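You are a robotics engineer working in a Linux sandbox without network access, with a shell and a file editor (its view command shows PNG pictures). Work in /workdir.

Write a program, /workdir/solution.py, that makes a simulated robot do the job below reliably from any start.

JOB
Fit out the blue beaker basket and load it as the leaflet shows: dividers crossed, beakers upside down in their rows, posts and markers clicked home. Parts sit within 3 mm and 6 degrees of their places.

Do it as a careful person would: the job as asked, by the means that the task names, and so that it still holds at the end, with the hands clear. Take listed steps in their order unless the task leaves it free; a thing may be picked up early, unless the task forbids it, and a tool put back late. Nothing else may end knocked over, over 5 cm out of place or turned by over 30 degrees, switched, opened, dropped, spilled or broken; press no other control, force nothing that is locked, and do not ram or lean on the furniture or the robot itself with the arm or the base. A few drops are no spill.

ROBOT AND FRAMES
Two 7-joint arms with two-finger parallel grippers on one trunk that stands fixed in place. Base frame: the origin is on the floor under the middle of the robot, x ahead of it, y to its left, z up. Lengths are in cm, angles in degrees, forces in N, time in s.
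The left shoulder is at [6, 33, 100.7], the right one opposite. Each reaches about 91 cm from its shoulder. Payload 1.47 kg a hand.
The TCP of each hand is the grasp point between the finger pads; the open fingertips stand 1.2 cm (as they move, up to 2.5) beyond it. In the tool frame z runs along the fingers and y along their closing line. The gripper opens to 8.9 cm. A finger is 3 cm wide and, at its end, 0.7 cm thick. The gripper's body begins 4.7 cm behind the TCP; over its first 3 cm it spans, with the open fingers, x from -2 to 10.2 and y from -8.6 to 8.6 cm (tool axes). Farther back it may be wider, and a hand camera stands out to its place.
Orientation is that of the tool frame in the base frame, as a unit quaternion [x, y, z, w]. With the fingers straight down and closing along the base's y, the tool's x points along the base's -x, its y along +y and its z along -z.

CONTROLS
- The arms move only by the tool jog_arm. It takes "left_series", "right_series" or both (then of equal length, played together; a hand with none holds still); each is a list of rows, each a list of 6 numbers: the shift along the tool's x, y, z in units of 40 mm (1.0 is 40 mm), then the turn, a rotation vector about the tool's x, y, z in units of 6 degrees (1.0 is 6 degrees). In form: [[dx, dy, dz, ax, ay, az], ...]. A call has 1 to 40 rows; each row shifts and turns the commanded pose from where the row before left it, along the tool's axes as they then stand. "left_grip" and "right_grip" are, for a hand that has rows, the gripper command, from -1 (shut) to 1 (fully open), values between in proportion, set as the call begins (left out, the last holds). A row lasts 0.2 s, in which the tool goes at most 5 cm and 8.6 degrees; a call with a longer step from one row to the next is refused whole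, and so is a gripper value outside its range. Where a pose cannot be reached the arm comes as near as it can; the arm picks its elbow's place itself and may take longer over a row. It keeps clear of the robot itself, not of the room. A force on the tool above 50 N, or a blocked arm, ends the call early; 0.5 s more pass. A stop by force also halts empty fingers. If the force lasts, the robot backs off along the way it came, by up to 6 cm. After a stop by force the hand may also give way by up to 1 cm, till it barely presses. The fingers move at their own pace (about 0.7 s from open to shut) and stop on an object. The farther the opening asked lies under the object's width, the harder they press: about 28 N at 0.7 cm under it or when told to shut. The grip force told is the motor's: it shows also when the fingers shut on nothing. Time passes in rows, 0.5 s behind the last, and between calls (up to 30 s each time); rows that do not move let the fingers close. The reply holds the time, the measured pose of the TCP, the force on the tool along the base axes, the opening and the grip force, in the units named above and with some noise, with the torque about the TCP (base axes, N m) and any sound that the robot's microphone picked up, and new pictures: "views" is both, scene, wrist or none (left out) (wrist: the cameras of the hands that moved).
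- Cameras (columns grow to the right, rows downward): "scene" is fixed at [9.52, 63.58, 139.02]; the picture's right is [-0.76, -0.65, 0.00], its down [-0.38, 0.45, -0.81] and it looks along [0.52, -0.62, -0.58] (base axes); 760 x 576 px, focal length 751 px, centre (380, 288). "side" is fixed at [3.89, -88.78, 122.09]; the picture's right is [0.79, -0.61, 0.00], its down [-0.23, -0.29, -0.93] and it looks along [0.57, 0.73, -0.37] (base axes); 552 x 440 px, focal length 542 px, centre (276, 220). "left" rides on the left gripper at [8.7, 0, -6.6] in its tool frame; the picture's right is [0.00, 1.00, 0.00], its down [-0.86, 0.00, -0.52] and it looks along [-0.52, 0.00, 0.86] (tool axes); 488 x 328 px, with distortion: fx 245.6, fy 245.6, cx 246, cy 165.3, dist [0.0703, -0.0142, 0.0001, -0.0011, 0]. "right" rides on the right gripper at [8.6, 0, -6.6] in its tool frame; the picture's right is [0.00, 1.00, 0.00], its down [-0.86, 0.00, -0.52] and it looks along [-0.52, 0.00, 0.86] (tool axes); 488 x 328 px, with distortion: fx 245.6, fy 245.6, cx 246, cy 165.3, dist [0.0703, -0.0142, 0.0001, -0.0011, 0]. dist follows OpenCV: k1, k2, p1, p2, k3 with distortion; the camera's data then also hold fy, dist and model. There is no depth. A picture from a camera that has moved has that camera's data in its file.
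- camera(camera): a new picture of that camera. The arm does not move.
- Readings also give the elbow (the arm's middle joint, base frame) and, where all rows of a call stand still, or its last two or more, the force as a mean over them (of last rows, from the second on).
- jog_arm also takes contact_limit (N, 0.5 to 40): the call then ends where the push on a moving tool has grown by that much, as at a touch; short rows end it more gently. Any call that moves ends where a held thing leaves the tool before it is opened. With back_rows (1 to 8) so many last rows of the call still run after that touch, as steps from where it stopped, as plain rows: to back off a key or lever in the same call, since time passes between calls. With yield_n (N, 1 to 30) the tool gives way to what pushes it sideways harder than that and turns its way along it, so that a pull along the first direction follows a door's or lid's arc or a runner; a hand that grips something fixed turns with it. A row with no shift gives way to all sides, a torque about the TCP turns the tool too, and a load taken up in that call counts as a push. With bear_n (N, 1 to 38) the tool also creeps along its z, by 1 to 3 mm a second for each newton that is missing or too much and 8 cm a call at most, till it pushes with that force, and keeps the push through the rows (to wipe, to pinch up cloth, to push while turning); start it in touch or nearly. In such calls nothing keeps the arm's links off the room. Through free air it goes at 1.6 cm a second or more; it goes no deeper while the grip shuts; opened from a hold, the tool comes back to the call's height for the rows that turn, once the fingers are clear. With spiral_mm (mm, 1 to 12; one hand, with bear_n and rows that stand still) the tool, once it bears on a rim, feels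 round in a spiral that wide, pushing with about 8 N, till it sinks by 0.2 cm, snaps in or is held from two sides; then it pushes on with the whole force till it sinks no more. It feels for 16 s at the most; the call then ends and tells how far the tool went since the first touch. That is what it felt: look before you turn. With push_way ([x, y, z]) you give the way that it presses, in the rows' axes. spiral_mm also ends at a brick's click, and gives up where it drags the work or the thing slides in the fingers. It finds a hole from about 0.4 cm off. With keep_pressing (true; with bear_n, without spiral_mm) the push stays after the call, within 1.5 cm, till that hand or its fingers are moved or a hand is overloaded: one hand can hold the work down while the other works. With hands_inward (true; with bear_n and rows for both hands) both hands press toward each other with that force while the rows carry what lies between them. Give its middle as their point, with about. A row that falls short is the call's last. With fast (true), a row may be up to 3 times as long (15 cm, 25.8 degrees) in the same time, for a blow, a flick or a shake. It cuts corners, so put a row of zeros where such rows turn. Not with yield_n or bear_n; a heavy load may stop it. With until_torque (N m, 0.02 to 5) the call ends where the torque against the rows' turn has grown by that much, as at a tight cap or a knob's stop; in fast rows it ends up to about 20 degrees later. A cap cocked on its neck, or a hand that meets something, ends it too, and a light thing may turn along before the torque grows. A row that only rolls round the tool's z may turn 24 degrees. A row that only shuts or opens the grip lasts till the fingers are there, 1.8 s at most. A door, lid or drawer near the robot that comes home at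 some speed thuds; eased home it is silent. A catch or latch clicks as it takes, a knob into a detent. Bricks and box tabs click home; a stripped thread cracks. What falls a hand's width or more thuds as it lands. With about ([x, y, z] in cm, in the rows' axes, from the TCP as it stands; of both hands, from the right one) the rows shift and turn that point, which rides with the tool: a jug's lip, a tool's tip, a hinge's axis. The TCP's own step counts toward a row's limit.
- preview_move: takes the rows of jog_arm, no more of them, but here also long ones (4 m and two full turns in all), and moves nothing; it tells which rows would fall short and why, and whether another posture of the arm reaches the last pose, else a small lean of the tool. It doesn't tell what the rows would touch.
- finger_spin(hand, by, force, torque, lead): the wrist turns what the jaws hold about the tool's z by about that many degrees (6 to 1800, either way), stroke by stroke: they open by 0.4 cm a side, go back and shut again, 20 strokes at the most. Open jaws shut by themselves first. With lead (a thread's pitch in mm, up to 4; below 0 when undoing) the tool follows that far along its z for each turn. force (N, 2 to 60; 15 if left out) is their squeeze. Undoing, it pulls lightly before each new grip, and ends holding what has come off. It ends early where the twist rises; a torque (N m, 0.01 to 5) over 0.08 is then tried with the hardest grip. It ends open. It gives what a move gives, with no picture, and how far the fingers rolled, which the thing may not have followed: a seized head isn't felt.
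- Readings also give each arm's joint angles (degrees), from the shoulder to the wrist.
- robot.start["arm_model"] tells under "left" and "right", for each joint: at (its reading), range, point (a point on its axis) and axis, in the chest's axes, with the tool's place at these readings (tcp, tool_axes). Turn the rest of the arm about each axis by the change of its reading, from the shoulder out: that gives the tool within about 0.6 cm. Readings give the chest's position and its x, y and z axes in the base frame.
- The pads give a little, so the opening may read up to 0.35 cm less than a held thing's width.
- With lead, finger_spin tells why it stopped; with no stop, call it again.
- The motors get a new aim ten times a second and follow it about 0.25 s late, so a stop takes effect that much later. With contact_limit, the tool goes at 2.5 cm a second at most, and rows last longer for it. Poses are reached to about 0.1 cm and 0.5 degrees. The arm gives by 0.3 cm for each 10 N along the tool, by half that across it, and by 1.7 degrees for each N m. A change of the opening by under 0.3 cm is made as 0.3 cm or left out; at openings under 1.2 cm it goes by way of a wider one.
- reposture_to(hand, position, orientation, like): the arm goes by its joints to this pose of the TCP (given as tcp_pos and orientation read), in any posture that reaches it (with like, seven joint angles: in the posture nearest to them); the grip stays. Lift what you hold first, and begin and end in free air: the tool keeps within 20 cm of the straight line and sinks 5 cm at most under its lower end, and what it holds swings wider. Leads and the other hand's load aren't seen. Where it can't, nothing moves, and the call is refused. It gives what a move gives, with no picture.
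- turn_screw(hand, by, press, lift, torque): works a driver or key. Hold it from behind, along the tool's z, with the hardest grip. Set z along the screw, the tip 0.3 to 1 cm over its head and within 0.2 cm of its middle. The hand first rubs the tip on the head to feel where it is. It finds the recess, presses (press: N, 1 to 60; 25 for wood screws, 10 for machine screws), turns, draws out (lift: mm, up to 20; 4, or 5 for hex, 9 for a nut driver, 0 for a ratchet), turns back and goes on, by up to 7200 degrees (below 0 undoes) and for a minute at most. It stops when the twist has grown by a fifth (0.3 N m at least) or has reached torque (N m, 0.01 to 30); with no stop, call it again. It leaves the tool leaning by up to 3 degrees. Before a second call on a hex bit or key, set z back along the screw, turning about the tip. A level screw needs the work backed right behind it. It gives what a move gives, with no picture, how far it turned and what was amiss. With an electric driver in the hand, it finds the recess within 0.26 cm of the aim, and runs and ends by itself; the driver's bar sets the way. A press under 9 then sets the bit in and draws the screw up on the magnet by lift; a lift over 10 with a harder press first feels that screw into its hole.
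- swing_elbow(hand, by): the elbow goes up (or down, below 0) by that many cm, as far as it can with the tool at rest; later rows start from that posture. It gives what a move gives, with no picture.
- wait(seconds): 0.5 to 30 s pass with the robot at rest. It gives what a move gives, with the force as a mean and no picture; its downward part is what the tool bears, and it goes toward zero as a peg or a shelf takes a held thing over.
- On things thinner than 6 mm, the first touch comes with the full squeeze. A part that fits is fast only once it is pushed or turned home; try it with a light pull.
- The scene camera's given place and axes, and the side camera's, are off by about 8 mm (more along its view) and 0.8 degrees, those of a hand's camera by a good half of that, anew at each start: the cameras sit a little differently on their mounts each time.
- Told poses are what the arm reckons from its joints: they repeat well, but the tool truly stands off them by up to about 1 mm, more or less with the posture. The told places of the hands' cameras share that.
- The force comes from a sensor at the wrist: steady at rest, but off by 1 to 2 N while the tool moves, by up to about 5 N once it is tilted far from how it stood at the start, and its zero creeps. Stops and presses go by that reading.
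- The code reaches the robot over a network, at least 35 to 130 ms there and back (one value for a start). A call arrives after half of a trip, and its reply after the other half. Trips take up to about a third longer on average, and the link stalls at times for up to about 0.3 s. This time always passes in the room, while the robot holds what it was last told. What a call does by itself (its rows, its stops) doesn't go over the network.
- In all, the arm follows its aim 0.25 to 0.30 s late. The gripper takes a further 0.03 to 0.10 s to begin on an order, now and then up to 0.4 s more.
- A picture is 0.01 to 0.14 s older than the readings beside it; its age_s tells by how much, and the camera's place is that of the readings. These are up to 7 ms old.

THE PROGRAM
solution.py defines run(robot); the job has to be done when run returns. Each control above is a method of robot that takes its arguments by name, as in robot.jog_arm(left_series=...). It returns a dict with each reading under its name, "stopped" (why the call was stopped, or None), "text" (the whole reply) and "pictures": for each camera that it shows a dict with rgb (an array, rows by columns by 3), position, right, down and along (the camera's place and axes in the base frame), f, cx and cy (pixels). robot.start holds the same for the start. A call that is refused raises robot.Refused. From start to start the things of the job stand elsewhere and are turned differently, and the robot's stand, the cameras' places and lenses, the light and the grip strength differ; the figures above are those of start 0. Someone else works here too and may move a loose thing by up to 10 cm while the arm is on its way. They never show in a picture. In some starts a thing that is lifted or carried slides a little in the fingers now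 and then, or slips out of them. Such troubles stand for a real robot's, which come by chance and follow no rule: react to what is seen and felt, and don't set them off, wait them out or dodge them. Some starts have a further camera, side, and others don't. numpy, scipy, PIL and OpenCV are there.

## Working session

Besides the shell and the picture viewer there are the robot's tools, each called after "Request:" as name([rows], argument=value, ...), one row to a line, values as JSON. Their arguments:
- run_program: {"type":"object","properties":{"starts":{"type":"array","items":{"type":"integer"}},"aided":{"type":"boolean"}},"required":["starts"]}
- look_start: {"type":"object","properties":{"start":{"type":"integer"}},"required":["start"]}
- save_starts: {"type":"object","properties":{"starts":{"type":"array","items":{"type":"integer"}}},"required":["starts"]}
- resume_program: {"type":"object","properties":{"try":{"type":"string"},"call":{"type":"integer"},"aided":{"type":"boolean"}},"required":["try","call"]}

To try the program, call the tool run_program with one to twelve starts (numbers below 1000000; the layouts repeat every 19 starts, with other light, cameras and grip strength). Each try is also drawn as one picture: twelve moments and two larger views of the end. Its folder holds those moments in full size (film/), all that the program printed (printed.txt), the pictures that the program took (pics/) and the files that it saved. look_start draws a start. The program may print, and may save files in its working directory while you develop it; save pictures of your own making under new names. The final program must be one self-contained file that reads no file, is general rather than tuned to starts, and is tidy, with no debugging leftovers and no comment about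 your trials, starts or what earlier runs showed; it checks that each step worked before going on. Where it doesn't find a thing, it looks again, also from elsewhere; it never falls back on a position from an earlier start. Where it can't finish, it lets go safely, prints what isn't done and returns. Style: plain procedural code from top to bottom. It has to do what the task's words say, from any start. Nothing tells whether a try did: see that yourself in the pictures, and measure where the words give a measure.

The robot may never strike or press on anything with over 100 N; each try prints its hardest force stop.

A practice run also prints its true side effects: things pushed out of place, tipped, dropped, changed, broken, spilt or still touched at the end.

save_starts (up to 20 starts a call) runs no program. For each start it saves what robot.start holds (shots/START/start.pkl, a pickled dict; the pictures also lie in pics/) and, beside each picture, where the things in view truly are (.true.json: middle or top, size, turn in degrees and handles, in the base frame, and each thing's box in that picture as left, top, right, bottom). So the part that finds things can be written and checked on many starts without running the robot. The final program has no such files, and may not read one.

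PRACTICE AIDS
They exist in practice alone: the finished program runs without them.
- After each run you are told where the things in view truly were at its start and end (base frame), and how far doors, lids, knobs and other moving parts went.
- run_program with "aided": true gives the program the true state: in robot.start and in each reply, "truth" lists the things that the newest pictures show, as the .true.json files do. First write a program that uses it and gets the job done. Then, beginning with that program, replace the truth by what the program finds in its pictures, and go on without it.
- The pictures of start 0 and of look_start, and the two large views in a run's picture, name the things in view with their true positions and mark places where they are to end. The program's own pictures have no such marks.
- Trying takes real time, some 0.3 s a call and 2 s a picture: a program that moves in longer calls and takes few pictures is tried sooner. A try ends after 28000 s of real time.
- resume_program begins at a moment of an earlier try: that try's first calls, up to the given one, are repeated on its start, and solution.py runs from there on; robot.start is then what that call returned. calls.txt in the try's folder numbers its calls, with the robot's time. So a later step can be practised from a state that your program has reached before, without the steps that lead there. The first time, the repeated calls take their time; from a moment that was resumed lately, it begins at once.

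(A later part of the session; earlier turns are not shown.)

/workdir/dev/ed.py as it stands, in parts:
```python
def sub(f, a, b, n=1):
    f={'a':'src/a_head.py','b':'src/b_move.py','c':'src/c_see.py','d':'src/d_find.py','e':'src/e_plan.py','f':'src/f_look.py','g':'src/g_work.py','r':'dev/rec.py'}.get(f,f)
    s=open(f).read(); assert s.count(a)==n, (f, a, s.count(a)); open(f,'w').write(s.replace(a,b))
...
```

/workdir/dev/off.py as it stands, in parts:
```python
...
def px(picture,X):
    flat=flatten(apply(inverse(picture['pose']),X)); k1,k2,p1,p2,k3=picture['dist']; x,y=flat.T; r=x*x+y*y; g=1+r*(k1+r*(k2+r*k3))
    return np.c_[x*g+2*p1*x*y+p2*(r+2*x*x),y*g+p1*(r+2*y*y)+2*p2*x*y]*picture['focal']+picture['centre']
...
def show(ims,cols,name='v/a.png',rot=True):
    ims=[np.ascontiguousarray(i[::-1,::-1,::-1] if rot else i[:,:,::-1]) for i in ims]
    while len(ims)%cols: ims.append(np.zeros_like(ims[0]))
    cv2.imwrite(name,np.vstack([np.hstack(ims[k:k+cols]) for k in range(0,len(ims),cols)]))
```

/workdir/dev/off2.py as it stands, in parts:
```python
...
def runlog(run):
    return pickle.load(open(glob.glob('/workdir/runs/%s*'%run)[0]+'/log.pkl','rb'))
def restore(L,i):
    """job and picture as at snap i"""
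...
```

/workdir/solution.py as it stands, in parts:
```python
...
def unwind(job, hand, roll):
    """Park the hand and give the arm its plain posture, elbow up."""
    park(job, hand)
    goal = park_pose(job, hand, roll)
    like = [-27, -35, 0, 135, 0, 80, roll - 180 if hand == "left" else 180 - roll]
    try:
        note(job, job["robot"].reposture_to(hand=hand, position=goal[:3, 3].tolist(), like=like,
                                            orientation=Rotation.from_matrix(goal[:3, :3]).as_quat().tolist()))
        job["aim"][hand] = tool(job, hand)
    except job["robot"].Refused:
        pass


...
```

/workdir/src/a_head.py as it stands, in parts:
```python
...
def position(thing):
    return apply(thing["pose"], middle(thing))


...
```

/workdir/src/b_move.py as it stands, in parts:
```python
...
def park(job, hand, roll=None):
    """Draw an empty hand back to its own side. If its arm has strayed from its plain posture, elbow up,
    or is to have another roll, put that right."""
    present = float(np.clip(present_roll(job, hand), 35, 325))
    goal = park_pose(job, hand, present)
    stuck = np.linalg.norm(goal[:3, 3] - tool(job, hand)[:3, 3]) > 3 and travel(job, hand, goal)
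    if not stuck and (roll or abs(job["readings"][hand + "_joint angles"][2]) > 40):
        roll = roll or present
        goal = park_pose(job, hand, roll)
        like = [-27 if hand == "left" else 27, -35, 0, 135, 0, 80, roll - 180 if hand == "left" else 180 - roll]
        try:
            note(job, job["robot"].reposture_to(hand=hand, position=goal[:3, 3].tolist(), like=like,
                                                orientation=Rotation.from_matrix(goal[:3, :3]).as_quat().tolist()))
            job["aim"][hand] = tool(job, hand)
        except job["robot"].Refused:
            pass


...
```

```bash
cd /workdir; cat src/g_work.py
```

```text
# ---------------------------------------------------------------- taking and placing

def holds(job, hand):
    """Whether the fingers are as far apart as the held part is wide."""
    width = job["held"][hand]["grip"]["width"]
    return max(0.15, width - 0.65) < opening(job, hand) < width + 0.9


def close_on(job, hand, thing, grip):
    """Shut the fingers on a part, which centres itself between them. Tells whether they hold it."""
    miss = as_step(inverse(tool(job, hand)) @ thing["pose"] @ grip["pose"])
    set_fingers(job, hand, 0)
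    thing["in hand"], thing["grip"] = nudge(miss * (1, 0, 1, 0, 1, 0)) @ inverse(grip["pose"]), grip
    job["held"][hand] = thing
    return holds(job, hand)


def let_go(job, hand):
    """Open the fingers and draw them back."""
    thing, job["held"][hand] = job["held"][hand], None
    set_fingers(job, hand, thing["grip"]["open"])
    glide(job, hand, [backed(job["aim"][hand], 4.5)], 1.2)


def take(job, plan):
    """Check that a part is where it was seen, grip it and lift it. Tells what went wrong, or None."""
    hand, thing, grip = plan["hand"], plan["thing"], plan["grip"]
    fallen = "fallen" in thing
    thing["pose"] = thing["came from"] = plan["start"]
    vacate(job, thing)
    if thing["kind"] in DIVIDERS and hand == "right" and not fallen:
        stand_by(job, "left", thing["kind"])
    else:
        park(job, other(hand))
    set_fingers(job, hand, grip["open"])
    job["failed"].append(thing["pose"] @ grip["pose"])
    trouble = travel(job, hand, backed(thing["pose"] @ grip["pose"], APPROACH))
    if trouble:
        return trouble
    before, picture = position(thing), snap(job, hand)
    spread = (0.3, 0.3, 0.06, 1.0, 1.0, 1.0) if fallen else (0.3, 0.3, 0, 0, 0, 1.0 if thing["kind"] in DIVIDERS else 0)
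    if len(outline(thing, picture, job["things"])[0]) > 20:
        match = fit(thing, [picture], job["things"], spread, (8, 5, 3, 2))
        if match < (0.25 if fallen else 0.4) or np.linalg.norm(position(thing) - before) > 0.6:
            return "not where it was seen"
    pose = thing["pose"] @ grip["pose"]
    touched = glide(job, hand, [backed(pose, 4.0), backed(pose, -0.15 if fallen else 0)], 0.4, contact_limit=4)
    if touched and np.linalg.norm(tool(job, hand)[:3, 3] - pose[:3, 3]) > (0.9 if fallen else 0.5):
        glide(job, hand, [backed(pose, APPROACH)], 1.2)
        return "the fingers met something"
    if close_on(job, hand, thing, grip):
        glide(job, hand, [raised(job["aim"][hand], 3.0)], 0.6)
    if not holds(job, hand):
        return "lost"
    if thing["kind"] in MARKERS and opening(job, hand) > grip["width"] + 0.14:
        return "askew in the fingers"
    job["failed"].pop()
    return None


def stand_by(job, hand, kind):
    """Bring a hand to where its camera sees both the basket and a part that hangs over it, a divider from its side."""
    yaw = 10 if kind == "white divider" else 50
    go_and_face(job, hand, job["basket"]["pose"][:3, 3] + (0, 0, 7), 38, -yaw if hand == "left" else yaw, 20)


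def measure_in_hand(job, hand, pictures):
    """Find how a part sits in the fingers, where it may have slid or swung, if the pictures show it well enough."""
    thing, frame = job["held"][hand], tool(job, hand) @ shift(z=1.2)
    spread = (0.3, 0.03, 0.5, 0.3, 4.0 if "fallen" in thing else 1.5, 0.3)
    others, tries = without(job["things"], thing), [dict(thing)]
    marks = [fit(tries[0], pictures, others, spread, (10, 6, 3, 2), frame)]
    if marks[0] < 0.5:
        slides = np.arange(-2, 2.1, 0.4)
        steps = [(x, 0, z, 0, angle, 0) for x in slides for z in slides for angle in range(-45, 46, 3)]
        tries.append({**thing, "pose": best_pose(thing, frame @ nudge(steps) @ inverse(frame) @ thing["pose"], pictures, others, 0.3)})
        marks.append(fit(tries[1], pictures, others, spread, (6, 4, 3, 2), frame) - 0.2)
    if max(marks) > 0.25:
        thing["pose"] = tries[np.argmax(marks)]["pose"]
        thing["in hand"] = inverse(tool(job, hand)) @ thing["pose"]


def look_before_placing(job, hand, from_both):
    """Measure the basket and the part that hangs over it, with the other hand's camera too if need be.
    Tells whether the basket was found."""
    pictures = [snap(job, hand)]
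    found = follow_basket(job, pictures)
    if from_both or not found:
        stand_by(job, other(hand), job["held"][hand]["kind"])
        side, basket = snap(job, other(hand)), dict(job["basket"])
        side["own"].append(hand_at(tool(job, hand), opening(job, hand)))
        pictures.append(side)
        if not found:
            found = find_basket_again(job, pictures)
        elif fit(basket, [side], without(job["things"], job["basket"]), [0.2] * 6) > 0.5:
            side["pose"] = job["basket"]["pose"] @ inverse(basket["pose"]) @ side["pose"]
    measure_in_hand(job, hand, pictures)
    return found


def carry(job, hand, pose):
    """Bring the held part to a pose. Tells what went wrong, or None."""
    trouble = travel(job, hand, pose @ inverse(job["held"][hand]["in hand"]))
    return trouble if holds(job, hand) else "lost"


def lead(job, hand, pose, step, limit):
    """Lead the held part straight to a pose, or until it touches. Tells why it stopped short, or None."""
    return glide(job, hand, [pose @ inverse(job["held"][hand]["in hand"])], step, contact_limit=limit)


def height_over(job, hand, goal):
    return job["held"][hand]["pose"][2, 3] - goal[2, 3]


def ease_off(job, hand):
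    """Stop pressing down."""
    if np.linalg.norm(force(job, hand)) > 4:
        glide(job, hand, [tool(job, hand)], 0.5)


def seat_beaker(job, hand, goal, attempt):
    """Stand a beaker on the basket's floor; do it over if the arm has come down a little to one side."""
    aim = goal
    for _ in range(3):
        if lead(job, hand, raised(aim, 0.8), 0.5, 4) or not lead(job, hand, raised(aim, -0.7), 0.2, 3):
            break
        miss = position(job["held"][hand])[:2] - goal[:2, 3]
        if np.linalg.norm(miss) < 0.09:
            break
        aim = shift(*-0.7 * miss) @ aim
    return height_over(job, hand, goal) < 0.6


def seat_divider(job, hand, goal, attempt):
    """A white divider has square corners and little play: one corner goes into its groove first and up to the wall."""
    rim, play = WALL_TOP - FLOOR, 0.45 if attempt % 3 else 0.2
    goal = goal @ shift(0, (0, 0, 0.12, -0.12)[attempt % 4])
    if job["held"][hand]["kind"] == "white divider":
        way = np.sign(goal[1, 0] * (goal[0, 3] - job["basket"]["pose"][0, 3]))
        corner = shift(12.03 * way)
        tilt = corner @ turn("y", 3 * way) @ inverse(corner)
        for rise in (rim + 0.8, rim - 0.7):
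            if lead(job, hand, goal @ shift(-play * way, 0, rise) @ tilt, 0.4, 4):
                return False
        lead(job, hand, goal @ shift(play * way, 0, rim - 0.7) @ tilt, 0.1, 4)
        goal = goal @ shift((play - 0.1) * way)
        if lead(job, hand, raised(goal, rim - 0.7), 0.15, 4):
            return False
    if not lead(job, hand, raised(goal, 0.8), 0.3, 7):
        lead(job, hand, raised(goal, -0.5), 0.15, 5)
    return height_over(job, hand, goal) < 0.35


def click_home(job, hand, goal, attempt):
    """Set a post into its socket or a marker onto its stud, feeling for it if need be, and push until it snaps."""
    job["heard"], entered = "", 1.8 if job["held"][hand]["kind"] == "post" else 0.95
    lead(job, hand, raised(goal, 0.3), 0.25, 10)
    if height_over(job, hand, goal) > entered and attempt > 1:
        jog(job, hand, [[0.0] * 6] * 3, bear_n=10, spiral_mm=4, push_way=(-tool(job, hand)[2, :3]).tolist())
        job["aim"][hand] = tool(job, hand)
    for _ in range(7):
        if "snap" in job["heard"] or not -0.9 < height_over(job, hand, goal) < entered or force(job, hand)[2] > 28:
            break
        glide(job, hand, [raised(job["aim"][hand], -0.45)], 0.15)
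    return "snap" in job["heard"]


def press_home(job, hand, thing):
    """Where the grip is too weak for the snap, let go and push on the part's top with the shut fingers."""
    let_go(job, hand)
    set_fingers(job, hand, 0)
    top = shift(*apply(thing["pose"], (0, 0, HEIGHT[thing["kind"]]))) @ pointing(heading(job["aim"][hand]), 0)
    if not glide(job, hand, [raised(top, fingertips(0) + 2.5)], 1.0):
        glide(job, hand, [raised(top, fingertips(0) - 3.0)], 0.2, contact_limit=35)
    glide(job, hand, [raised(job["aim"][hand], 4.0)], 1.2)
    return "snap" in job["heard"]


def put(job, hand, place, twist):
    """Take the held part to its place, turned about its axis by `twist`, and seat it. Tells what went wrong, or None."""
    thing = job["held"][hand]
    seat = {"divider": seat_divider, "beaker": seat_beaker}.get(family(thing["kind"]), click_home)
    trouble = None
    for attempt in range(6):
        above = raised(goal_of(job, place) @ twist, HOVER[family(thing["kind"])])
        if trouble == "not seated":
            glide(job, hand, [above @ inverse(thing["in hand"])], 0.8)
        trouble = carry(job, hand, above)
        if trouble:
            return trouble
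        found = look_before_placing(job, hand, thing["kind"] in DIVIDERS or attempt > 1)
        if not (found and holds(job, hand)):
            return "lost" if found else "basket not found"
        goal = goal_of(job, place) @ twist
        if clearances([goal @ inverse(thing["in hand"])], hand_skin(thing["grip"]["width"]), without(job["things"], thing))[0] < -0.3:
            return "askew in the fingers"
        if np.linalg.norm(position(thing)[:2] - goal[:2, 3]) > 1.0 or lean(thing["pose"]) > 6:
            continue
        seated = seat(job, hand, goal, attempt)
        ease_off(job, hand)
        if not holds(job, hand):
            return "lost"
        if seated:
            let_go(job, hand)
            return finish(job, hand, thing, place)
        if seat is click_home and height_over(job, hand, goal) < 0.3:
            thing["pose"] = goal
            return finish(job, hand, thing, place) if press_home(job, hand, thing) else "no click"
        trouble = "not seated"
    return trouble or "basket keeps moving"


def finish(job, hand, thing, place):
    """Enter a seated part as being in its place; a beaker only if a picture shows it well within the limits there."""
    thing.pop("fallen", None)
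    if thing["kind"] not in BEAKERS:
        thing["pose"], place["thing"] = goal_of(job, place), thing
        return None
    picture = snap(job, hand)
    follow_basket(job, [picture])
    thing["pose"] = shift(*position(thing)[:2], goal_of(job, place)[2, 3])
    if fit(thing, [picture], job["things"], (0.3, 0.3, 0, 0, 0, 0), (6, 4, 2, 2)) < 0.35:
        return "not standing in its cell"
    check_beakers(job)
    return None


def set_down(job, hand, pose):
    """Lower the held part at a pose until it touches, and let it go. Tells what went wrong, or None."""
    thing = job["held"][hand]
    trouble = carry(job, hand, raised(pose, 3.0))
    if trouble:
        return trouble
    measure_in_hand(job, hand, [snap(job, hand)])
    lead(job, hand, raised(pose, -1.0), 0.2, 3)
    let_go(job, hand)
    if lean(pose) > 1 or np.linalg.norm(thing["pose"][:3, 3] - pose[:3, 3]) > 0.7:
        return "laid down"
    thing["pose"] = shift(*position(thing)[:2], pose[2, 3])
    thing.pop("fallen", None)
    return None


def give_up_hold(job, hand):
    """Free a hand after trouble: put what it holds back where it came from, or else down where it is."""
    thing = job["held"][hand]
    if holds(job, hand):
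        glide(job, hand, [raised(job["aim"][hand], 3.0)], 0.8)
        carry(job, hand, raised(thing["came from"], 3.0))
    if holds(job, hand):
        drop = apply(thing["pose"], part_skin(thing["kind"]))[:, 2].min() - job["level"]
        lead(job, hand, raised(thing["pose"], -drop - 0.5), 0.3, 3)
    let_go(job, hand)


def hand_over(job, giver, finishing):
    """Pass the held part to the other hand. Tells what went wrong, or None."""
    taker, thing = other(giver), job["held"][giver]
    held = inverse(thing["in hand"])
    passed = next(filter(None, (plan_pass(job, giver, thing, held, thing["grip"]["open"], finishing, twice) for twice in (False, True))), None)
    if passed is None:
        return "no way to pass it on"
    grip = passed[1]
    set_fingers(job, taker, grip["open"])
    trouble = "no place to meet"
    for pose in itertools.islice(meetings(job, thing, {giver: held, taker: grip["pose"]}), 0, 40, 8):
        park(job, taker)
        trouble = carry(job, giver, pose) or travel(job, taker, pose @ grip["pose"] @ shift(z=-APPROACH - 1))
        if trouble in (None, "lost"):
            break
    if trouble:
        return trouble
    pictures = [snap(job, hand) for hand in HANDS]
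    for picture, hand in zip(pictures, HANDS[::-1]):
        picture["own"].append(hand_at(tool(job, hand), opening(job, hand)))
    if not holds(job, giver):
        return "lost"
    measure_in_hand(job, giver, pictures)
    pose = thing["pose"] @ grip["pose"]
    if glide(job, taker, [pose @ shift(z=-5), pose], 0.5, contact_limit=4) or not close_on(job, taker, dict(thing), grip):
        job["held"][taker] = None
        set_fingers(job, taker, grip["open"])
        glide(job, taker, [pose @ shift(z=-APPROACH)], 1.2)
        return "the other hand missed it"
    job["held"][giver] = None
    set_fingers(job, giver, thing["grip"]["open"])
    thing.update(job["held"][taker])
    job["held"][taker] = thing
    glide(job, giver, [job["aim"][giver] @ shift(z=-APPROACH)], 1.2)
    park(job, giver)
    return None if holds(job, taker) else "lost"


def relay(job, plan, place):
    """Pick a part up, pass it from hand to hand until one can place it, and place it. Tells what went wrong, or None."""
    hand, thing = plan["hand"], plan["thing"]
    trouble = take(job, plan)
    for _ in range(3):
        trouble = trouble or hand_over(job, hand, plan["finishing"])
        if trouble:
            return trouble
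        hand, goal = other(hand), goal_of(job, place)
        ends, costs, _ = stances(job, hand, thing, [goal], thing["grip"], without(job["things"], thing))
        if thing["grip"]["placing"] and len(ends):
            return put(job, hand, place, inverse(goal) @ ends[costs.argmin()])
    return "no grip to place it with"


def move(job, plan):
    return take(job, plan) or set_down(job, plan["hand"], plan["end"])


def in_the_way(job, place):
    """The loose parts that take up room in a place or over it."""
    points = apply(goal_of(job, place), part_skin(place["kind"]))
    points = np.concatenate([points + (0, 0, rise) for rise in (0, 3, 6)])
    return [thing for thing in loose(job) if gaps(points, [thing]).min() < 0.3]


def neighbours(job, thing):
    """The beakers and loose markers that stand close around a part, the nearest first."""
    movable = [near for near in without(job["things"], thing) if near["kind"] in BEAKERS]
    movable += [near for near in without(loose(job), thing) if near["kind"] in MARKERS]
    distances = [gaps(apply(thing["pose"], part_skin(thing["kind"])), [near], 6.0).min() for near in movable]
    return [movable[k] for k in np.argsort(distances) if distances[k] < 5]


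def hemmed_in(job):
    """A way to move a marker aside that the hands could no longer get at once the posts are in, or None."""
    later = without(job["things"], *loose(job, "post"))
    later += [new_thing("post", goal_of(job, place)) for place in job["places"] if place["kind"] == "post"]
    for place in job["places"]:
        for marker in loose(job, place["kind"]) if place["kind"] in MARKERS else ():
            if "fallen" not in marker and not plan_move(job, [marker], [goal_of(job, place)], later):
                plan = plan_aside(job, marker, goal_of(job, place), later)
                if plan:
                    return plan
    return None


def work_on(job, place):
    """One step toward filling a place. Gives the part that it dealt with, and what went wrong or None."""
    job["stances"] = {}
    blockers, choices, goal = in_the_way(job, place), loose(job, place["kind"]), goal_of(job, place)
    plan = hemmed_in(job) if place["kind"] == "post" and len(choices) == 4 and place["tries"] < 3 else None
    if plan:
        return plan["thing"], move(job, plan)
    for blocker in blockers:
        if blocker["kind"] != place["kind"] or len(blockers) > 1:
            plan = plan_aside(job, blocker) or plan_laying(job, blocker)
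            if plan:
                return blocker, move(job, plan)
    fallen = [thing for thing in choices if "fallen" in thing]
    choices = [thing for thing in blockers if thing["kind"] == place["kind"]][:1] or fallen[:1] or choices
    if not choices:
        place["tries"] += 2
        return None, "not found"
    plan = plan_move(job, choices, [goal], job["things"], ("right",)) if place["kind"] in DIVIDERS else None
    plan = plan or plan_move(job, choices, [goal], job["things"])
    if plan and (plan["cost"] < 7 or "fallen" not in plan["thing"]):
        return plan["thing"], take(job, plan) or put(job, plan["hand"], place, inverse(goal) @ plan["end"])
    return rescue(job, choices[0], place, plan)


def rescue(job, thing, place, direct):
    """One step for a part that no hand can well take straight to its place. Gives the same as work_on."""
    goal = goal_of(job, place)
    plan = plan_aside(job, thing, goal)
    if plan:
        return thing, move(job, plan)
    plan = plan_relay(job, thing, goal) if thing["kind"] not in MARKERS else None
    if plan:
        return thing, relay(job, plan, place)
    if direct:
        return thing, take(job, direct) or put(job, direct["hand"], place, inverse(goal) @ direct["end"])
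    plan = plan_laying(job, thing)
    plan = plan or next(filter(None, (plan_aside(job, neighbour) for neighbour in neighbours(job, thing))), None)
    if plan:
        return plan["thing"], move(job, plan)
    return thing, "out of reach"


def recover(job, thing, tries):
    """After trouble with a part: free the hands, and find out how things stand."""
    for hand in HANDS:
        if job["held"][hand] is not None:
            give_up_hold(job, hand)
    if thing is not None:
        forget(job, thing)
    look_again(job, job["centre"] if thing is None else position(thing), 20 * (tries % 3))


def fill_places(job):
    """Work on the first open place until it is filled or has been tried too often, and so on."""
    while True:
        place = next((place for place in job["places"] if place["thing"] is None and place["tries"] < MOST_TRIES), None)
        if place is None:
            return
        while place["thing"] is None and place["tries"] < MOST_TRIES:
            place["tries"] += 1
            try:
                thing, trouble = work_on(job, place)
            except job["robot"].Refused as refusal:
                thing, trouble = None, str(refusal)
            if trouble:
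                print(f"{place['kind']}: {trouble}")
                recover(job, thing, place["tries"])


def run(robot):
    job = {"robot": robot, "readings": dict(robot.start), "heard": "", "balance": {}, "things": [], "failed": [],
           "held": dict.fromkeys(HANDS), "places": places(), "last seen": {}, "chance": np.random.default_rng(0)}
    job["aim"] = {hand: tool(job, hand) for hand in HANDS}
    job["mount"] = {hand: inverse(tool(job, hand)) @ told_pose(robot.start["pictures"][hand]) for hand in HANDS}
    job["shoulder"] = {hand: np.add(robot.start["chest position"], robot.start["arm_model"][hand]["point"][1]) for hand in HANDS}
    if survey(job):
        for _ in range(3):
            fill_places(job)
            pictures = look_about(job, OVERVIEWS)
            follow_basket(job, pictures)
            check_known(job, pictures)
            check_beakers(job)
            if all(place["thing"] is not None or place["tries"] >= MOST_TRIES for place in job["places"]):
                break
    for hand in HANDS:
        park(job, hand)
    undone = [place["kind"] for place in job["places"] if place["thing"] is None]
    print("Not done: " + ", ".join(undone) if undone else "The basket is fitted out and loaded.")
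```

```bash
cd /workdir; cat dev/u5.py dev/off2.py dev/ed.py dev/rec.py dev/mk.sh dev/tr.sh dev/sn.py; ls; ls runs 2>/dev/null | tail -30
```

```text
exec(open('dev/off2.py').read())
import sys
for run,kind,idx,near in (('011_start40','orange marker',[67,68,69,70],(40,31.6,75)),('011_start40','orange marker',[76,77,78,71,79],(40,31.6,75)),('011_start47','green marker',[116,117,118,119],(38.8,26,75)),('011_start47','green marker',[147,148,149,150,170],(30.8,18,75)),('011_start41','orange marker',[79,80,81,82],(35.5,11.4,75))):
    L=runlog(run); job,p=restore(L,idx[0]); pics=[picture_at(L,i,job) for i in idx]
    job['things']=[t for t in job['things'] if t['kind']!=kind]
    r=search_fallen(job,kind,pics,np.array(near),5)
    for m,t in r[:4:2]:
        o=[openings_shown({**t,'pose':q},pics,job['things']) for q in (t['pose'],t['pose']@upside_down(kind))]
        print(run,round(m,2),position(t),t['pose'][:3,2],np.array(o))
exec(open('dev/off.py').read())
def runlog(run):
    return pickle.load(open(glob.glob('/workdir/runs/%s*'%run)[0]+'/log.pkl','rb'))
def restore(L,i):
    """job and picture as at snap i"""
    s,l,sn=L; e=sn[i]
    job={'readings':dict(s),'held':{h:None for h in HANDS},'balance':e['balance'],'mount':e['mount'],'heard':'','places':places(),'failed':[],'stances':{},'last seen':{},'chance':np.random.default_rng(0)}
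    for n,k,r in l[:e['n']]: job['readings'].update(r)
    job['shoulder']={h:np.array(s["chest position"]) + s["arm_model"][h]["point"][1] for h in HANDS}
    job['aim']={h:tool(job,h) for h in HANDS}
    job['things']=[]
    for kind,pose,held,placed,*views in e['things']:
        t=new_thing(kind,pose); job['things'].append(t)
        if views and views[0] is not None: t['fallen']=True
        if kind=='basket': job['basket']=t; job['level']=pose[2,3]; job['centre']=pose[:3,3]
        if kind=='table': job['table']=t
        if placed: min([p for p in job['places'] if p['kind']==kind],key=lambda p:np.linalg.norm(goal_of(job,p)[:3,3]-pose[:3,3]))['thing']=t
        if held:
            h=min(HANDS,key=lambda h:np.linalg.norm(tool(job,h)[:3,3]-pose[:3,3])); job['held'][h]=t; t['in hand']=inverse(tool(job,h))@pose
    return job,picture_at(L,i,job)
def picture_at(L,i,job):
    e=L[2][i]; p=dict(e['picture']); p['raw']=p['raw'].astype(np.float32)
    p['own']=[new_thing('fingers',p['tool'],finger_shape(round(e['width'][p['camera']],1)))] if 'tool' in p else []
    develop(job,p); p['truth']=e['truth']; return p
def at_call(L,n): return next(i for i,e in enumerate(L[2]) if e['n']>=n)
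def stats(t,truth):
    k={'post':'stacking post'}.get(t['kind'],t['kind']); m=apply(t['pose'],(0,0,HEIGHT[t['kind']]/2))
    c=[x for x in truth if x['name']==k]
    if not c: return ''
    x=min(c,key=lambda x:np.linalg.norm(m-x['centre'])); return 'err %s lean %.0f/%s'%(m-x['centre'],lean(t['pose']),x['tilt'])
def sub(f, a, b, n=1):
    f={'a':'src/a_head.py','b':'src/b_move.py','c':'src/c_see.py','d':'src/d_find.py','e':'src/e_plan.py','f':'src/f_look.py','g':'src/g_work.py','r':'dev/rec.py'}.get(f,f)
    s=open(f).read(); assert s.count(a)==n, (f, a, s.count(a)); open(f,'w').write(s.replace(a,b))
def between(f, a, b, new):
    f={'a':'src/a_head.py','b':'src/b_move.py','c':'src/c_see.py','d':'src/d_find.py','e':'src/e_plan.py','f':'src/f_look.py','g':'src/g_work.py','r':'dev/rec.py'}.get(f,f)
    s=open(f).read(); assert s.count(a)==1, (f,a,s.count(a)); i=s.index(a); j=s.index(b,i+1) if b else len(s); open(f,'w').write(s[:i]+new+s[j:])


# ---- development wrapper
import pickle as _pickle, time as _time, sys as _sys, traceback as _tb
np.set_printoptions(suppress=True, linewidth=250, precision=2)
_LOG = []; _S = {'n': 0, 'job': None, 'truth': None, 'clock': 0, 'all': {}}; _SNAPS = []
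_TR = open('trace.txt', 'w'); _print = print
def _t(*a): _print('[%d %.0fs]' % (_S['n'], _S['clock']), *a, file=_TR, flush=True)
def print(*a): _t('SAY', *a); _print(*a) if 'one' in a[0] or 'fitted' in a[0] or not _STAGE else None
class _Rec:
    def __init__(self, robot):
        self._r = robot; self.start = robot.start; self.Refused = robot.Refused
    def __getattr__(self, name):
        fn = getattr(self._r, name)
        def call(**kw):
            try:
                r = fn(**kw)
            except self.Refused as e:
                _t('   REFUSED', name, e); raise
            _S['n'] += 1
            _S['clock'] = r.get('clock', _S['clock'])
            if r.get('pictures'): _S['truth'] = r.get('truth')
            _LOG.append((name, kw, {k: v for k, v in r.items() if k != 'pictures'}))
            odd = {k: v for k, v in r.items() if v is not None and not k.startswith(('left_', 'right_', 'chest', 'pictures', 'truth', 'text', 'right joints', 'left joints', 'clock', 'every row', 'stopped in', 'taken', 'stops so far'))}
            if 'as much as was asked' in str(odd.get('stopped')): odd.pop('stopped')
            if 'stopped' in odd: odd['stopped'] = odd['stopped'].split('hand): ')[-1].split('; the commanded')[0]
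            if odd: _t('   !', name, {k: str(v)[:170] for k, v in odd.items()})
            if _time.time() - _S['w'] > _LIMIT: raise TimeoutError
            return r
        return call
def _wrap(name, after, before=None):
    fn = globals()[name]
    def w(*a, **k):
        pre = before(*a, **k) if before else None
        r = fn(*a, **k); after(r, pre, _sys._getframe(1).f_code.co_name, *a, **k); return r
    globals()[name] = w
def _truths():
    seen = []
    for e in _SNAPS[:-9:-1]:
        seen += e['truth'] or []
        if e['who'] != 'look_about': break
    return seen
def _true(thing):
    k = {'basket': 'beaker basket', 'post': 'stacking post'}.get(thing['kind'], thing['kind'])
    c = [t for t in _truths() if t['name'] == k]
    if not c: return ''
    m = apply(thing['pose'], (-0.35, 0, 2.2) if k == 'beaker basket' else (0, 0, HEIGHT[thing['kind']] / 2))
    t = min(c, key=lambda t: np.linalg.norm(m - t['centre']))
    return 'T %s tilt %s/%.0f' % (m - t['centre'], t['tilt'], 180 - lean(thing['pose']) if 'beaker' in thing['kind'] else lean(thing['pose'])) if np.linalg.norm(m - t['centre']) < 3.5 or k != 'stacking post' else ''
def _fit(r, pre, who, thing, pictures, things, spread, reaches=None, frame=None):
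    if who in ('basket_in', '<listcomp>', 'search_upright', 'find_scenery', 'search_fallen', 'measure_basket', 'seat_camera', 'look_before_placing', 'check_known'): _S['q'] = r; return
    f = shift(*apply(pre, middle(thing))) if frame is None else frame
    _t('  fit', who, thing['kind'], 'q %.2f' % r, as_step(inverse(f) @ thing['pose'] @ inverse(pre) @ f), _true(thing))
_wrap('fit', _fit, lambda thing, *a, **k: thing['pose'])
_wrap('body_likeness', lambda r, p, who, thing, *a: _t('  known', thing['kind'], 'q %.2f b %.2f' % (_S['q'], r), position(thing).round(1), _true(thing)) if who == 'check_known' else None)
_wrap('quality', lambda r, p, who, *a: _t('  rim %.2f' % r) if who == 'follow_basket' and r < 0.55 else None)
_wrap('calibrate', lambda r, *a: _t('calibrate', r[0][:3, 3], round(heading(r[0]), 2), 'mismatch %.1f' % r[1]))
_wrap('search_upright', lambda r, p, who, job, kind, pics, n, *a: _t('upright', kind, n, *[t['pose'][:3, 3].round(1) for t in r]))
def _fallen(r, p, who, job, kind, pics, near, radius):
    _t('fallen', kind, 'pics', [p_['index'] for p_ in pics], 'near', near.round(1), radius)
    for m, t in r[:3]: _t('     %.2f' % m, position(t).round(1), t['pose'][:3, 2], _true(t))
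_wrap('search_fallen', _fallen)
_wrap('openings_shown', lambda r, p, who, thing, *a: _t('  openings %.2f' % r, thing['pose'][:3, 2]))
_wrap('forget', lambda r, p, who, job, thing: _t(' FORGET', who, thing['kind'], position(thing).round(1)))
def _desc(r):
    g = r['grip']['pose']; s = r['start'] @ g; e = r.get('end', r['start']) @ g
    return '%s %s tilt %d->%d yaw %d->%d w %.1f cost %.1f(%.1f) from %s to %s' % (r['thing']['kind'], r['hand'], 180 - lean(s), 180 - lean(e), round(heading(s)), round(heading(e)), r['grip']['width'], r['cost'], r['grip']['cost'], position(r['thing']).round(1), r['end'][:3, 3].round(1) if 'end' in r else 'relay')
def _glide(r, p, who, job, hand, poses, *a, **k):
    e = as_step(tool(job, hand) @ inverse(poses[-1])); e[:3] = tool(job, hand)[:3, 3] - poses[-1][:3, 3]
    if r or np.abs(e[:3]).max() > 0.35 or who in ('lead', 'click_home'):
        _t('  glide', who, hand[0], k.get('contact_limit', ''), 'STOP' if r else '', 'err', e[:3], 'F', force(job, hand), 'w', opening(job, hand))
_plain_glide = glide
def glide(job, hand, poses, step=3.0, **k):
    d = _S.get('drop')
    if d is not None and job['held'][hand] is not None and not k and step == 3.0:
        rows = rows_through(job['aim'][hand], poses, step, 7.0)
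        if d < len(rows):
            if d > 0: jog(job, hand, rows[:d])
            w = opening(job, hand) + 1.5
            jog(job, hand, rows[d:d + 2], **{hand + '_grip': min(1, 2 * w / FULL_OPEN - 1)})
            set_fingers(job, hand, 0)
            job['aim'][hand] = tool(job, hand); _S['drop'] = None
            _t('STAGED DROP', job['held'][hand]['kind'], position(job['held'][hand]).round(1))
            return 'the held thing left the tool'
        _S['drop'] -= len(rows)
    return _plain_glide(job, hand, poses, step, **k)
_wrap('glide', _glide)
for _n in ('seat_beaker', 'seat_divider', 'click_home'):
    _wrap(_n, lambda r, p, who, job, hand, goal, n: _t(' SEAT', r, 'off', job['held'][hand]['pose'][:3, 3] - goal[:3, 3], 'F', force(job, hand), job['heard'].replace('None', '').split()[-2:]))
_wrap('travel', lambda r, p, who, job, hand, goal: _t('  travel', who, hand, r[-60:], goal[:3, 3]) if r else None)
_wrap('go_and_face', lambda r, p, who, job, hand, *a: _t('  NO VIEW', hand, a) if not r else None)
_wrap('set_fingers', lambda r, p, who, job, hand, w: _t('  grip', hand[0], r, job['readings'][hand + '_grasp_force']) if w == 0 else None)
def _before_take(job, plan):
    _t('TAKE', _desc(plan)); k = plan['thing']['kind']; _S['drop'] = None
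    n = _S['all'].get(family(k), 0)
    if _S['rng'].random() < _STAGE.get(family(k), 0) and n < _MOST.get(family(k), 2) and 'fallen' not in plan['thing']:
        _S['drop'] = int(_S['rng'].integers(0, 7 if k in MARKERS else 17)); _S['all'][family(k)] = n + 1
_wrap('take', lambda r, *a: _t(' TROUBLE take', r) if r else None, _before_take)
for _n in ('put', 'hand_over', 'set_down', 'press_home'):
    _wrap(_n, lambda r, p, who, *a, n=_n: _t(' TROUBLE' if r else ' done', n, r))
_wrap('plan_pass', lambda r, p, who, job, hand, thing, held, w, f, twice: _t(' PASS', twice, r and (round(r[0], 1), held[:3, 3], r[1]['pose'][:3, 3])) if who == '<genexpr>' else None)
def _snap(r, p, who, job, camera):
    _S['job'] = job; r['index'] = len(_SNAPS)
    _SNAPS.append({'n': _S['n'], 'who': who, 'camera': camera, 'truth': _S['truth'], 'picture': {k: (np.clip(v + .5, 0, 255).astype(np.uint8) if k == 'raw' else v) for k, v in r.items() if k not in ('rgb', 'own')},
                   'width': {h: opening(job, h) for h in HANDS}, 'tools': {h: tool(job, h) for h in HANDS}, 'mount': dict(job['mount']), 'balance': dict(job['balance']),
                   'things': [(t['kind'], t['pose'], any(t is h for h in job['held'].values()), any(t is q['thing'] for q in job['places']), t.get('fallen')) for t in job['things'] if t['kind'] != 'blanket']})
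    if who != 'look_about': _t('  pic', len(_SNAPS) - 1, camera, who)
_wrap('snap', _snap)
_wrap('look_about', lambda r, p, who, *a: _t('  pics', who, [q['index'] for q in r]))
def _judge():
    T = _truths(); B = [t for t in T if t['name'] == 'beaker basket']
    if not B: return
    B = shift(*B[0]['centre'][:2], B[0]['foot_top_z'][0]) @ turn('z', B[0]['yaw'] + 90) @ shift(0.35); out = []
    for p in places()[:17]:
        c = [t for t in T if t['name'] == p['kind'].replace('post', 'stacking post')]
        g = apply(B @ p['pose'], (0, 0, HEIGHT[p['kind']] / 2)); e = min([np.linalg.norm(g - t['centre']) for t in c] + [99])
        out.append('-' if e > 3 else '%d' % round(e * 10))
    _t('ERR mm', *out); _print('err mm', ''.join(o if len(o) == 1 else '(%s)' % o for o in out))
_JOBS = {}
def _keep(job, place):
    slim = {k: v for k, v in job.items() if k not in ('robot', 'stances', 'readings')}
    shapes = [(t, t.pop('shape')) for t in job['things']]
    _JOBS[_S['n']] = _pickle.dumps(slim)
    for t, s in shapes: t['shape'] = s
    _t('WORK', place['kind'], place['tries'])
_wrap('work_on', lambda *a: None, _keep)
_plain_survey = survey
def survey(job):
    if not _RESUME: return _plain_survey(job)
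    job.update(_pickle.loads(_S['old'][1][_RESUME[1]]))
    for t in job['things']: t['shape'] = SHAPES[t['kind']]
    return True
_run = run
def run(robot):
    t, _S['w'] = _time.process_time(), _time.time()
    rec = _Rec(robot)
    if _RESUME:
        _S['old'] = _pickle.load(open('/workdir/runs/%s/jobs.pkl' % _RESUME[0], 'rb')); _S['n'] = _RESUME[1]
        old_log = _pickle.load(open('/workdir/runs/%s/log.pkl' % _RESUME[0], 'rb'))[1][:_RESUME[1]]; _LOG.extend(old_log)
        rec.start = dict(_S['old'][0])
        for e in old_log: rec.start.update({k: v for k, v in e[2].items() if k != 'pictures'})
    _S['rng'] = np.random.default_rng(int(rec.start['pictures']['scene']['rgb'].sum()) + _SEED)
    try:
        _run(rec)
        _judge()
    except Exception:
        _t(_tb.format_exc()); _print(_tb.format_exc()[-400:])
    finally:
        _print('cpu', round(_time.process_time() - t), 'real', round(_time.time() - _S['w']), 'pics', len(_SNAPS))
        _pickle.dump((rec.start, _LOG, _SNAPS), open('log.pkl', 'wb'))
        _pickle.dump((rec.start, _JOBS), open('jobs.pkl', 'wb'))
#!/bin/bash
# mk.sh [stage dict] [most dict] [seed] [limit] [resume (run, call)]
cd /workdir; cat src/*.py dev/rec.py > solution.py
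echo "_STAGE = ${1:-dict()}; _MOST = ${2:-dict()}; _SEED = ${3:-0}; _LIMIT = ${4:-2300}; _RESUME = ${5:-None}" >> solution.py
python -c "import ast;ast.parse(open('solution.py').read())" && python -m pyflakes solution.py 2>/dev/null; wc -l solution.py
#!/bin/bash
# tr.sh run [from [to]] : compact trace
sed 's/  */ /g; s/\[ /[/g; s/ \]/]/g; s/look_before_placing/lbp/g; s/follow_basket //; s/\b0\.\([0-9]\)/.\1/g' /workdir/runs/$1*/trace.txt | awk -v a=${2:-0} -v b=${3:-99999} '{n=substr($1,2)+0; if(n>=a && n<=b) print}' | cut -c1-200
import sys,pickle,glob,cv2,numpy as np
# sn.py run "[idx]" cols scale
out=[]
for a in sys.argv[3:]:
    run,idx=a.split(':'); d=glob.glob('/workdir/runs/%s*'%run)[0]
    s,l,sn=pickle.load(open(d+'/log.pkl','rb'))
    for i in eval('['+idx+']'):
        im=cv2.resize(sn[i]['picture']['raw'][::-1,::-1,::-1],(int(488*float(sys.argv[2])),int(328*float(sys.argv[2]))),interpolation=cv2.INTER_CUBIC)
        cv2.putText(im,'%s %d c%d'%(run[9:],i,sn[i]['n']),(4,14),0,.45,(0,255,255),1); out.append(im)
c=int(sys.argv[1])
while len(out)%c: out.append(np.zeros_like(out[0]))
cv2.imwrite('/workdir/v/a.png',np.vstack([np.hstack(out[k:k+c]) for k in range(0,len(out),c)]))
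dev
old
pics
runs
shots
solution.py
src
start0
v
004_start0
005_start11
005_start18
006_start1
006_start10
006_start12
006_start13
006_start16
006_start17
006_start5
006_start6
007_start13
008_start19
008_start20
008_start24
008_start30
008_start35
008_start37
009_start0
010_start19
010_start30
010_start35
010_start37
011_start30
011_start35
011_start40
011_start41
011_start45
011_start47
012_start47
```

```bash
cd /workdir; python - <<'E'
exec(open('dev/ed.py').read())
sub('b','like = [-27 if hand == "left" else 27, -35','like = [-27, -35')
E
cat dev/off.py; python dev/sn.py 3 1.0 011_start40:76,77,78 011_start47:147,148,149 011_start41:79,80,81
```

```text
import sys,glob,pickle,time,os
os.chdir('/workdir')
for f in sorted(x[:-3] for x in os.listdir('src') if x.endswith('.py')): exec(compile(open(f'src/{f}.py').read(),f'src/{f}.py','exec'))
np.set_printoptions(suppress=True,linewidth=200,precision=2)
RUNS=sorted(glob.glob('runs/00[56]_*'))
def load(d):
    s,l=pickle.load(open(d+'/log.pkl','rb'))
    job={'readings':dict(s),'things':[],'held':{h:None for h in HANDS},'balance':{},'heard':'','start':s}
    job['mount']={h:inverse(tool(job,h))@told_pose(s['pictures'][h]) for h in HANDS}
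    job['shoulder']={h:np.array(s["chest position"]) + s["arm_model"][h]["point"][1] for h in HANDS}
    job['first']=[new_picture(job,c,p) for c,p in s['pictures'].items()]
    pics=[]
    for n,k,r in l:
        job['readings'].update(r)
        for c,p in (r.get('pictures') or {}).items():
            pics.append(new_picture(job,c,p)); pics[-1]['truth']=r.get('truth')
    return job,pics,s['truth']
def true_things(truth):
    out=[]
    for t in truth:
        k={'beaker basket':'basket','stacking post':'post'}.get(t['name'],t['name'])
        p=shift(t['centre'][0],t['centre'][1],t['foot_top_z'][0])@turn('z',t['yaw']+(90 if k=='basket' else 0))
        if k=='basket': p=p@shift(.35)
        out.append(new_thing(k,p))
    return out
def px(picture,X):
    flat=flatten(apply(inverse(picture['pose']),X)); k1,k2,p1,p2,k3=picture['dist']; x,y=flat.T; r=x*x+y*y; g=1+r*(k1+r*(k2+r*k3))
    return np.c_[x*g+2*p1*x*y+p2*(r+2*x*x),y*g+p1*(r+2*y*y)+2*p2*x*y]*picture['focal']+picture['centre']
def overlay(picture,things,allthings=None,S=2,meas=True):
    im=cv2.resize(np.clip(picture['rgb'],0,255).astype(np.uint8),None,fx=S,fy=S,interpolation=cv2.INTER_CUBIC)
    for t in things:
        if t['kind']=='wall': continue
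        if t['kind']=='fingers':
            P=outline(t,{**picture,'own':[]},[])[0]; g=np.ones(len(P)); off=0*g
        else: P,N,off,g=measure(t,picture,allthings or things,2)
        for (u,v),o,q in zip((px(picture,P)+.5)*S-.5,off,g):
            cv2.circle(im,(int(round(u)),int(round(v))),0 if S<3 else 1,(0,255,0) if q>.25 and abs(o)<1 else (255,255,0) if q>.25 else (255,0,255),-1)
    return im
def show(ims,cols,name='v/a.png',rot=True):
    ims=[np.ascontiguousarray(i[::-1,::-1,::-1] if rot else i[:,:,::-1]) for i in ims]
    while len(ims)%cols: ims.append(np.zeros_like(ims[0]))
    cv2.imwrite(name,np.vstack([np.hstack(ims[k:k+cols]) for k in range(0,len(ims),cols)]))
```

View /workdir/v/a.png

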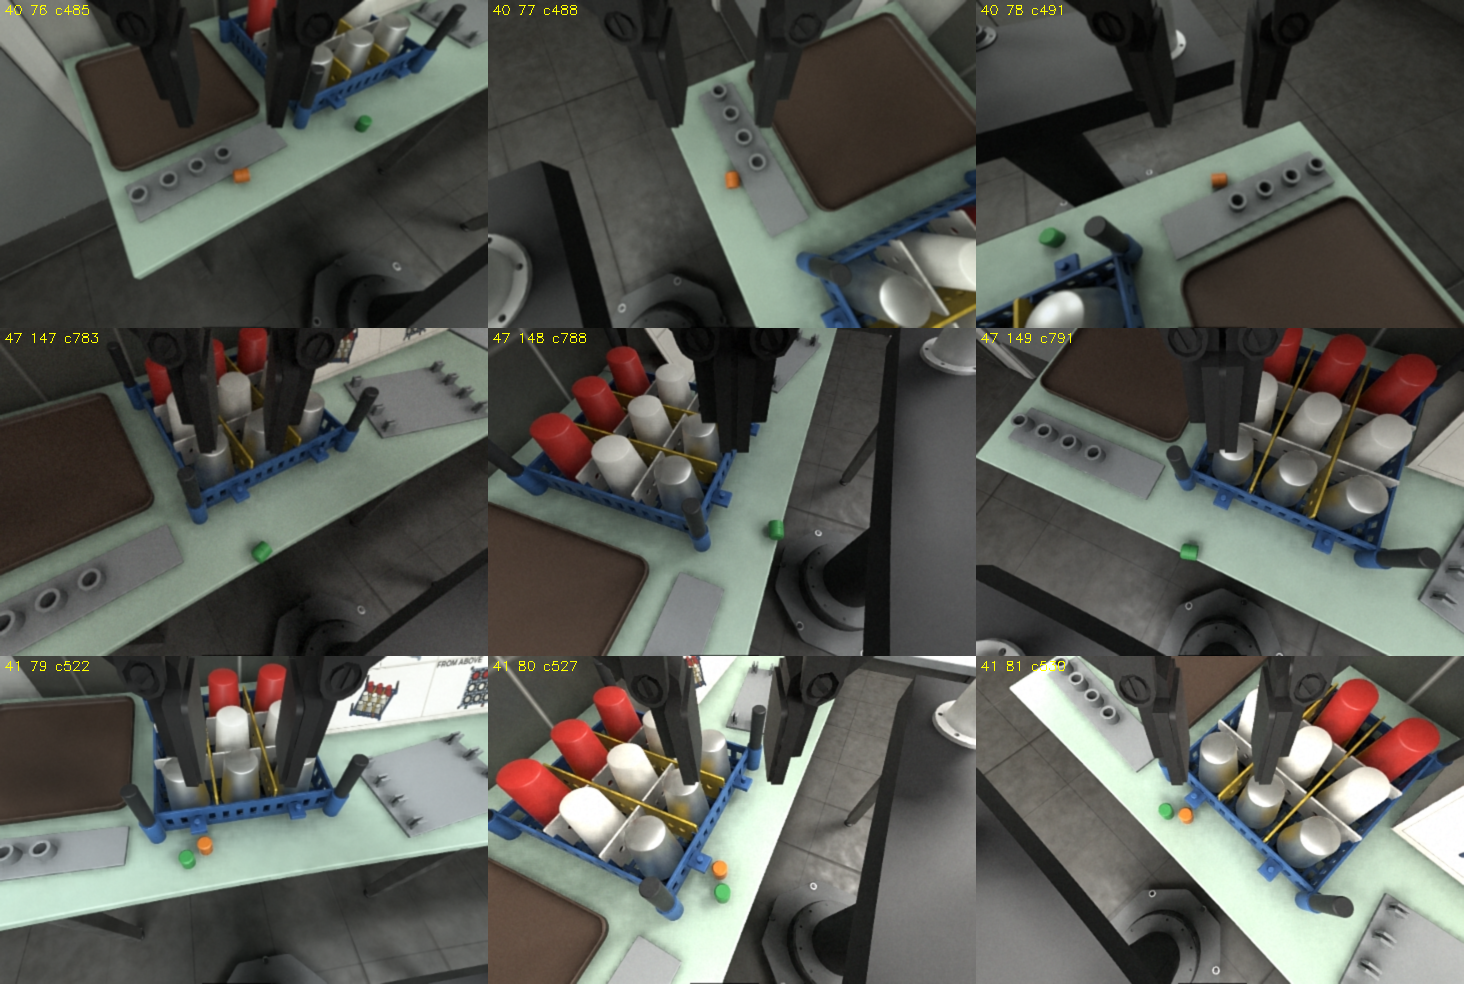

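```bash
cd /workdir; for r in 011_start40 011_start47 011_start41 011_start45 011_start35 011_start30; do echo $r; dev/tr.sh $r | grep -A3 'TAKE.*marker' | grep -E 'pic |TAKE' | cut -c1-150| head -24; done
```

```text
011_start40
[409 638s] TAKE orange marker left tilt 5->5 yaw -120->180 w 2.0 cost 2.1(.5) from [37.4 38.2 75.2] to [43.5 -2.1 77.]
[415 648s] pic 62 left take
[458 733s] TAKE orange marker right tilt 10->10 yaw 20->0 w 2.0 cost 2.4(.5) from [40.2 31.6 75.1] to [43.5 -2.1 77.]
[465 754s] pic 71 right take
[491 803s] TAKE orange marker left tilt 9->10 yaw 170->-180 w 2.0 cost 2.3(.5) from [40. 31.7 75.2] to [43.5 -2.1 77.]
[496 814s] pic 79 left take
[666 1161s] TAKE green marker left tilt 5->5 yaw 0->0 w 2.0 cost 1.7(.5) from [38.7 10.1 75.1] to [43.5 11.9 77.]
[673 1188s] pic 123 left take
011_start47
[399 595s] TAKE orange marker left tilt 9->10 yaw -10->-180 w 2.0 cost 2.6(.5) from [31.6 42. 75.1] to [38.1 2.9 77.]
[405 606s] pic 59 left take
[601 975s] TAKE green marker left tilt 5->5 yaw -170->-180 w 2.0 cost 2.4(.5) from [42.6 30.6 75.4] to [38.1 16.9 77.]
[608 1000s] pic 111 left take
[667 1105s] TAKE green marker left tilt 15->15 yaw 90->-180 w 2.0 cost 3.0(1.0) from [38.8 26. 75.] to [38.1 16.8 77.]
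[674 1127s] pic 125 left take
[719 1203s] TAKE green marker left tilt 4->5 yaw 120->-180 w 2.0 cost 3.3(1.4) from [38.9 26.1 75.] to [38.1 16.8 77.]
[726 1224s] pic 138 left take
[811 1398s] TAKE green marker right tilt 9->10 yaw 0->0 w 2.0 cost 2.2(.5) from [30.8 18. 74.7] to [38.9 16.5 77.]
[816 1420s] pic 156 right take
[864 1505s] TAKE green marker right tilt 5->5 yaw 30->0 w 2.0 cost 2.3(.5) from [30.9 18. 74.8] to [38.9 16.5 77.]
[869 1530s] pic 170 right take
011_start41
[484 796s] TAKE orange marker right tilt 5->5 yaw -160->-180 w 2.0 cost 1.9(.5) from [34. 19.7 75.2] to [37.9 -2.1 77.]
[492 812s] pic 74 right take
[781 1395s] TAKE green marker right tilt 10->10 yaw -30->0 w 2.0 cost 1.9(.5) from [33.9 13.9 75.1] to [37.9 11.9 77.]
[788 1414s] pic 139 right take
011_start45
[556 904s] TAKE orange marker left tilt 5->5 yaw 180->-179 w 2.0 cost 1.8(.5) from [42.8 2.6 75.1] to [48.7 -2.4 77.]
[562 913s] pic 87 left take
[575 932s] TAKE green marker left tilt 9->10 yaw -150->-179 w 2.0 cost 1.8(.5) from [43. 42. 75.4] to [48.3 11.6 77.]
[581 942s] pic 89 left take
011_start35
[648 1014s] TAKE orange marker right tilt 4->5 yaw 20->-1 w 2.0 cost 1.8(.5) from [32.5 .3 75.2] to [38. -16.8 77.]
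[656 1031s] pic 89 right take
[694 1093s] TAKE orange marker left tilt 4->5 yaw 0->-1 w 2.0 cost 1.8(.5) from [35. -7.1 75.2] to [37.9 -16.7 77.]
[701 1113s] pic 98 left take
[714 1133s] TAKE green marker left tilt 9->10 yaw 0->-1 w 2.0 cost 1.7(.5) from [33.5 10.4 75.3] to [38.1 -2.6 77.]
[720 1143s] pic 100 left take
011_start30
[640 1171s] TAKE orange marker left tilt 5->5 yaw 180->-179 w 2.0 cost 2.4(.5) from [48.2 40.7 75.1] to [53.5 -6.8 77.]
[647 1186s] pic 107 left take
[875 1567s] TAKE green marker left tilt 5->5 yaw 30->0 w 2.0 cost 2.2(.5) from [56.9 24.5 75.4] to [53.3 7.1 77.]
[882 1592s] pic 158 left take
[941 1700s] TAKE green marker right tilt 10->10 yaw 20->0 w 2.0 cost 1.8(.5) from [50.1 18.6 75.4] to [53.3 7.1 77.]
[946 1721s] pic 172 right take
```

```bash
cd /workdir; cat > dev/cr.py <<'E'
# cr.py cols half scale kind run:idx,... : crops about a known thing
exec(open('dev/off2.py').read())
cols,half,S,kind=int(sys.argv[1]),int(sys.argv[2]),float(sys.argv[3]),sys.argv[4]
ims=[]
for a in sys.argv[5:]:
    run,idx=a.split(':'); L=runlog(run)
    for i in eval('['+idx+']'):
        job,p=restore(L,i)
        ts=[t for t in job['things'] if kind in t['kind']]
        t=min(ts,key=lambda t:np.linalg.norm(position(t)-p['pose'][:3,3]))
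        u,v=px(p,position(t)[None])[0].round().astype(int)
        im=np.pad(np.clip(p['rgb'],0,255).astype(np.uint8),((200,200),(200,200),(0,0)))[200+v-half:200+v+half,200+u-half:200+u+half]
        im=cv2.resize(im,None,fx=S,fy=S,interpolation=cv2.INTER_CUBIC)[::-1,::-1].copy()
        cv2.putText(im,'%s %d'%(run[9:],i),(4,14),0,.45,(0,255,255),1); ims.append(im[::-1,::-1])
show(ims,cols)
E
python dev/cr.py 5 36 4 marker 011_start40:62,71,79,123 011_start47:59,125,138,156,170 011_start41:74
```

```text
(no output)
```

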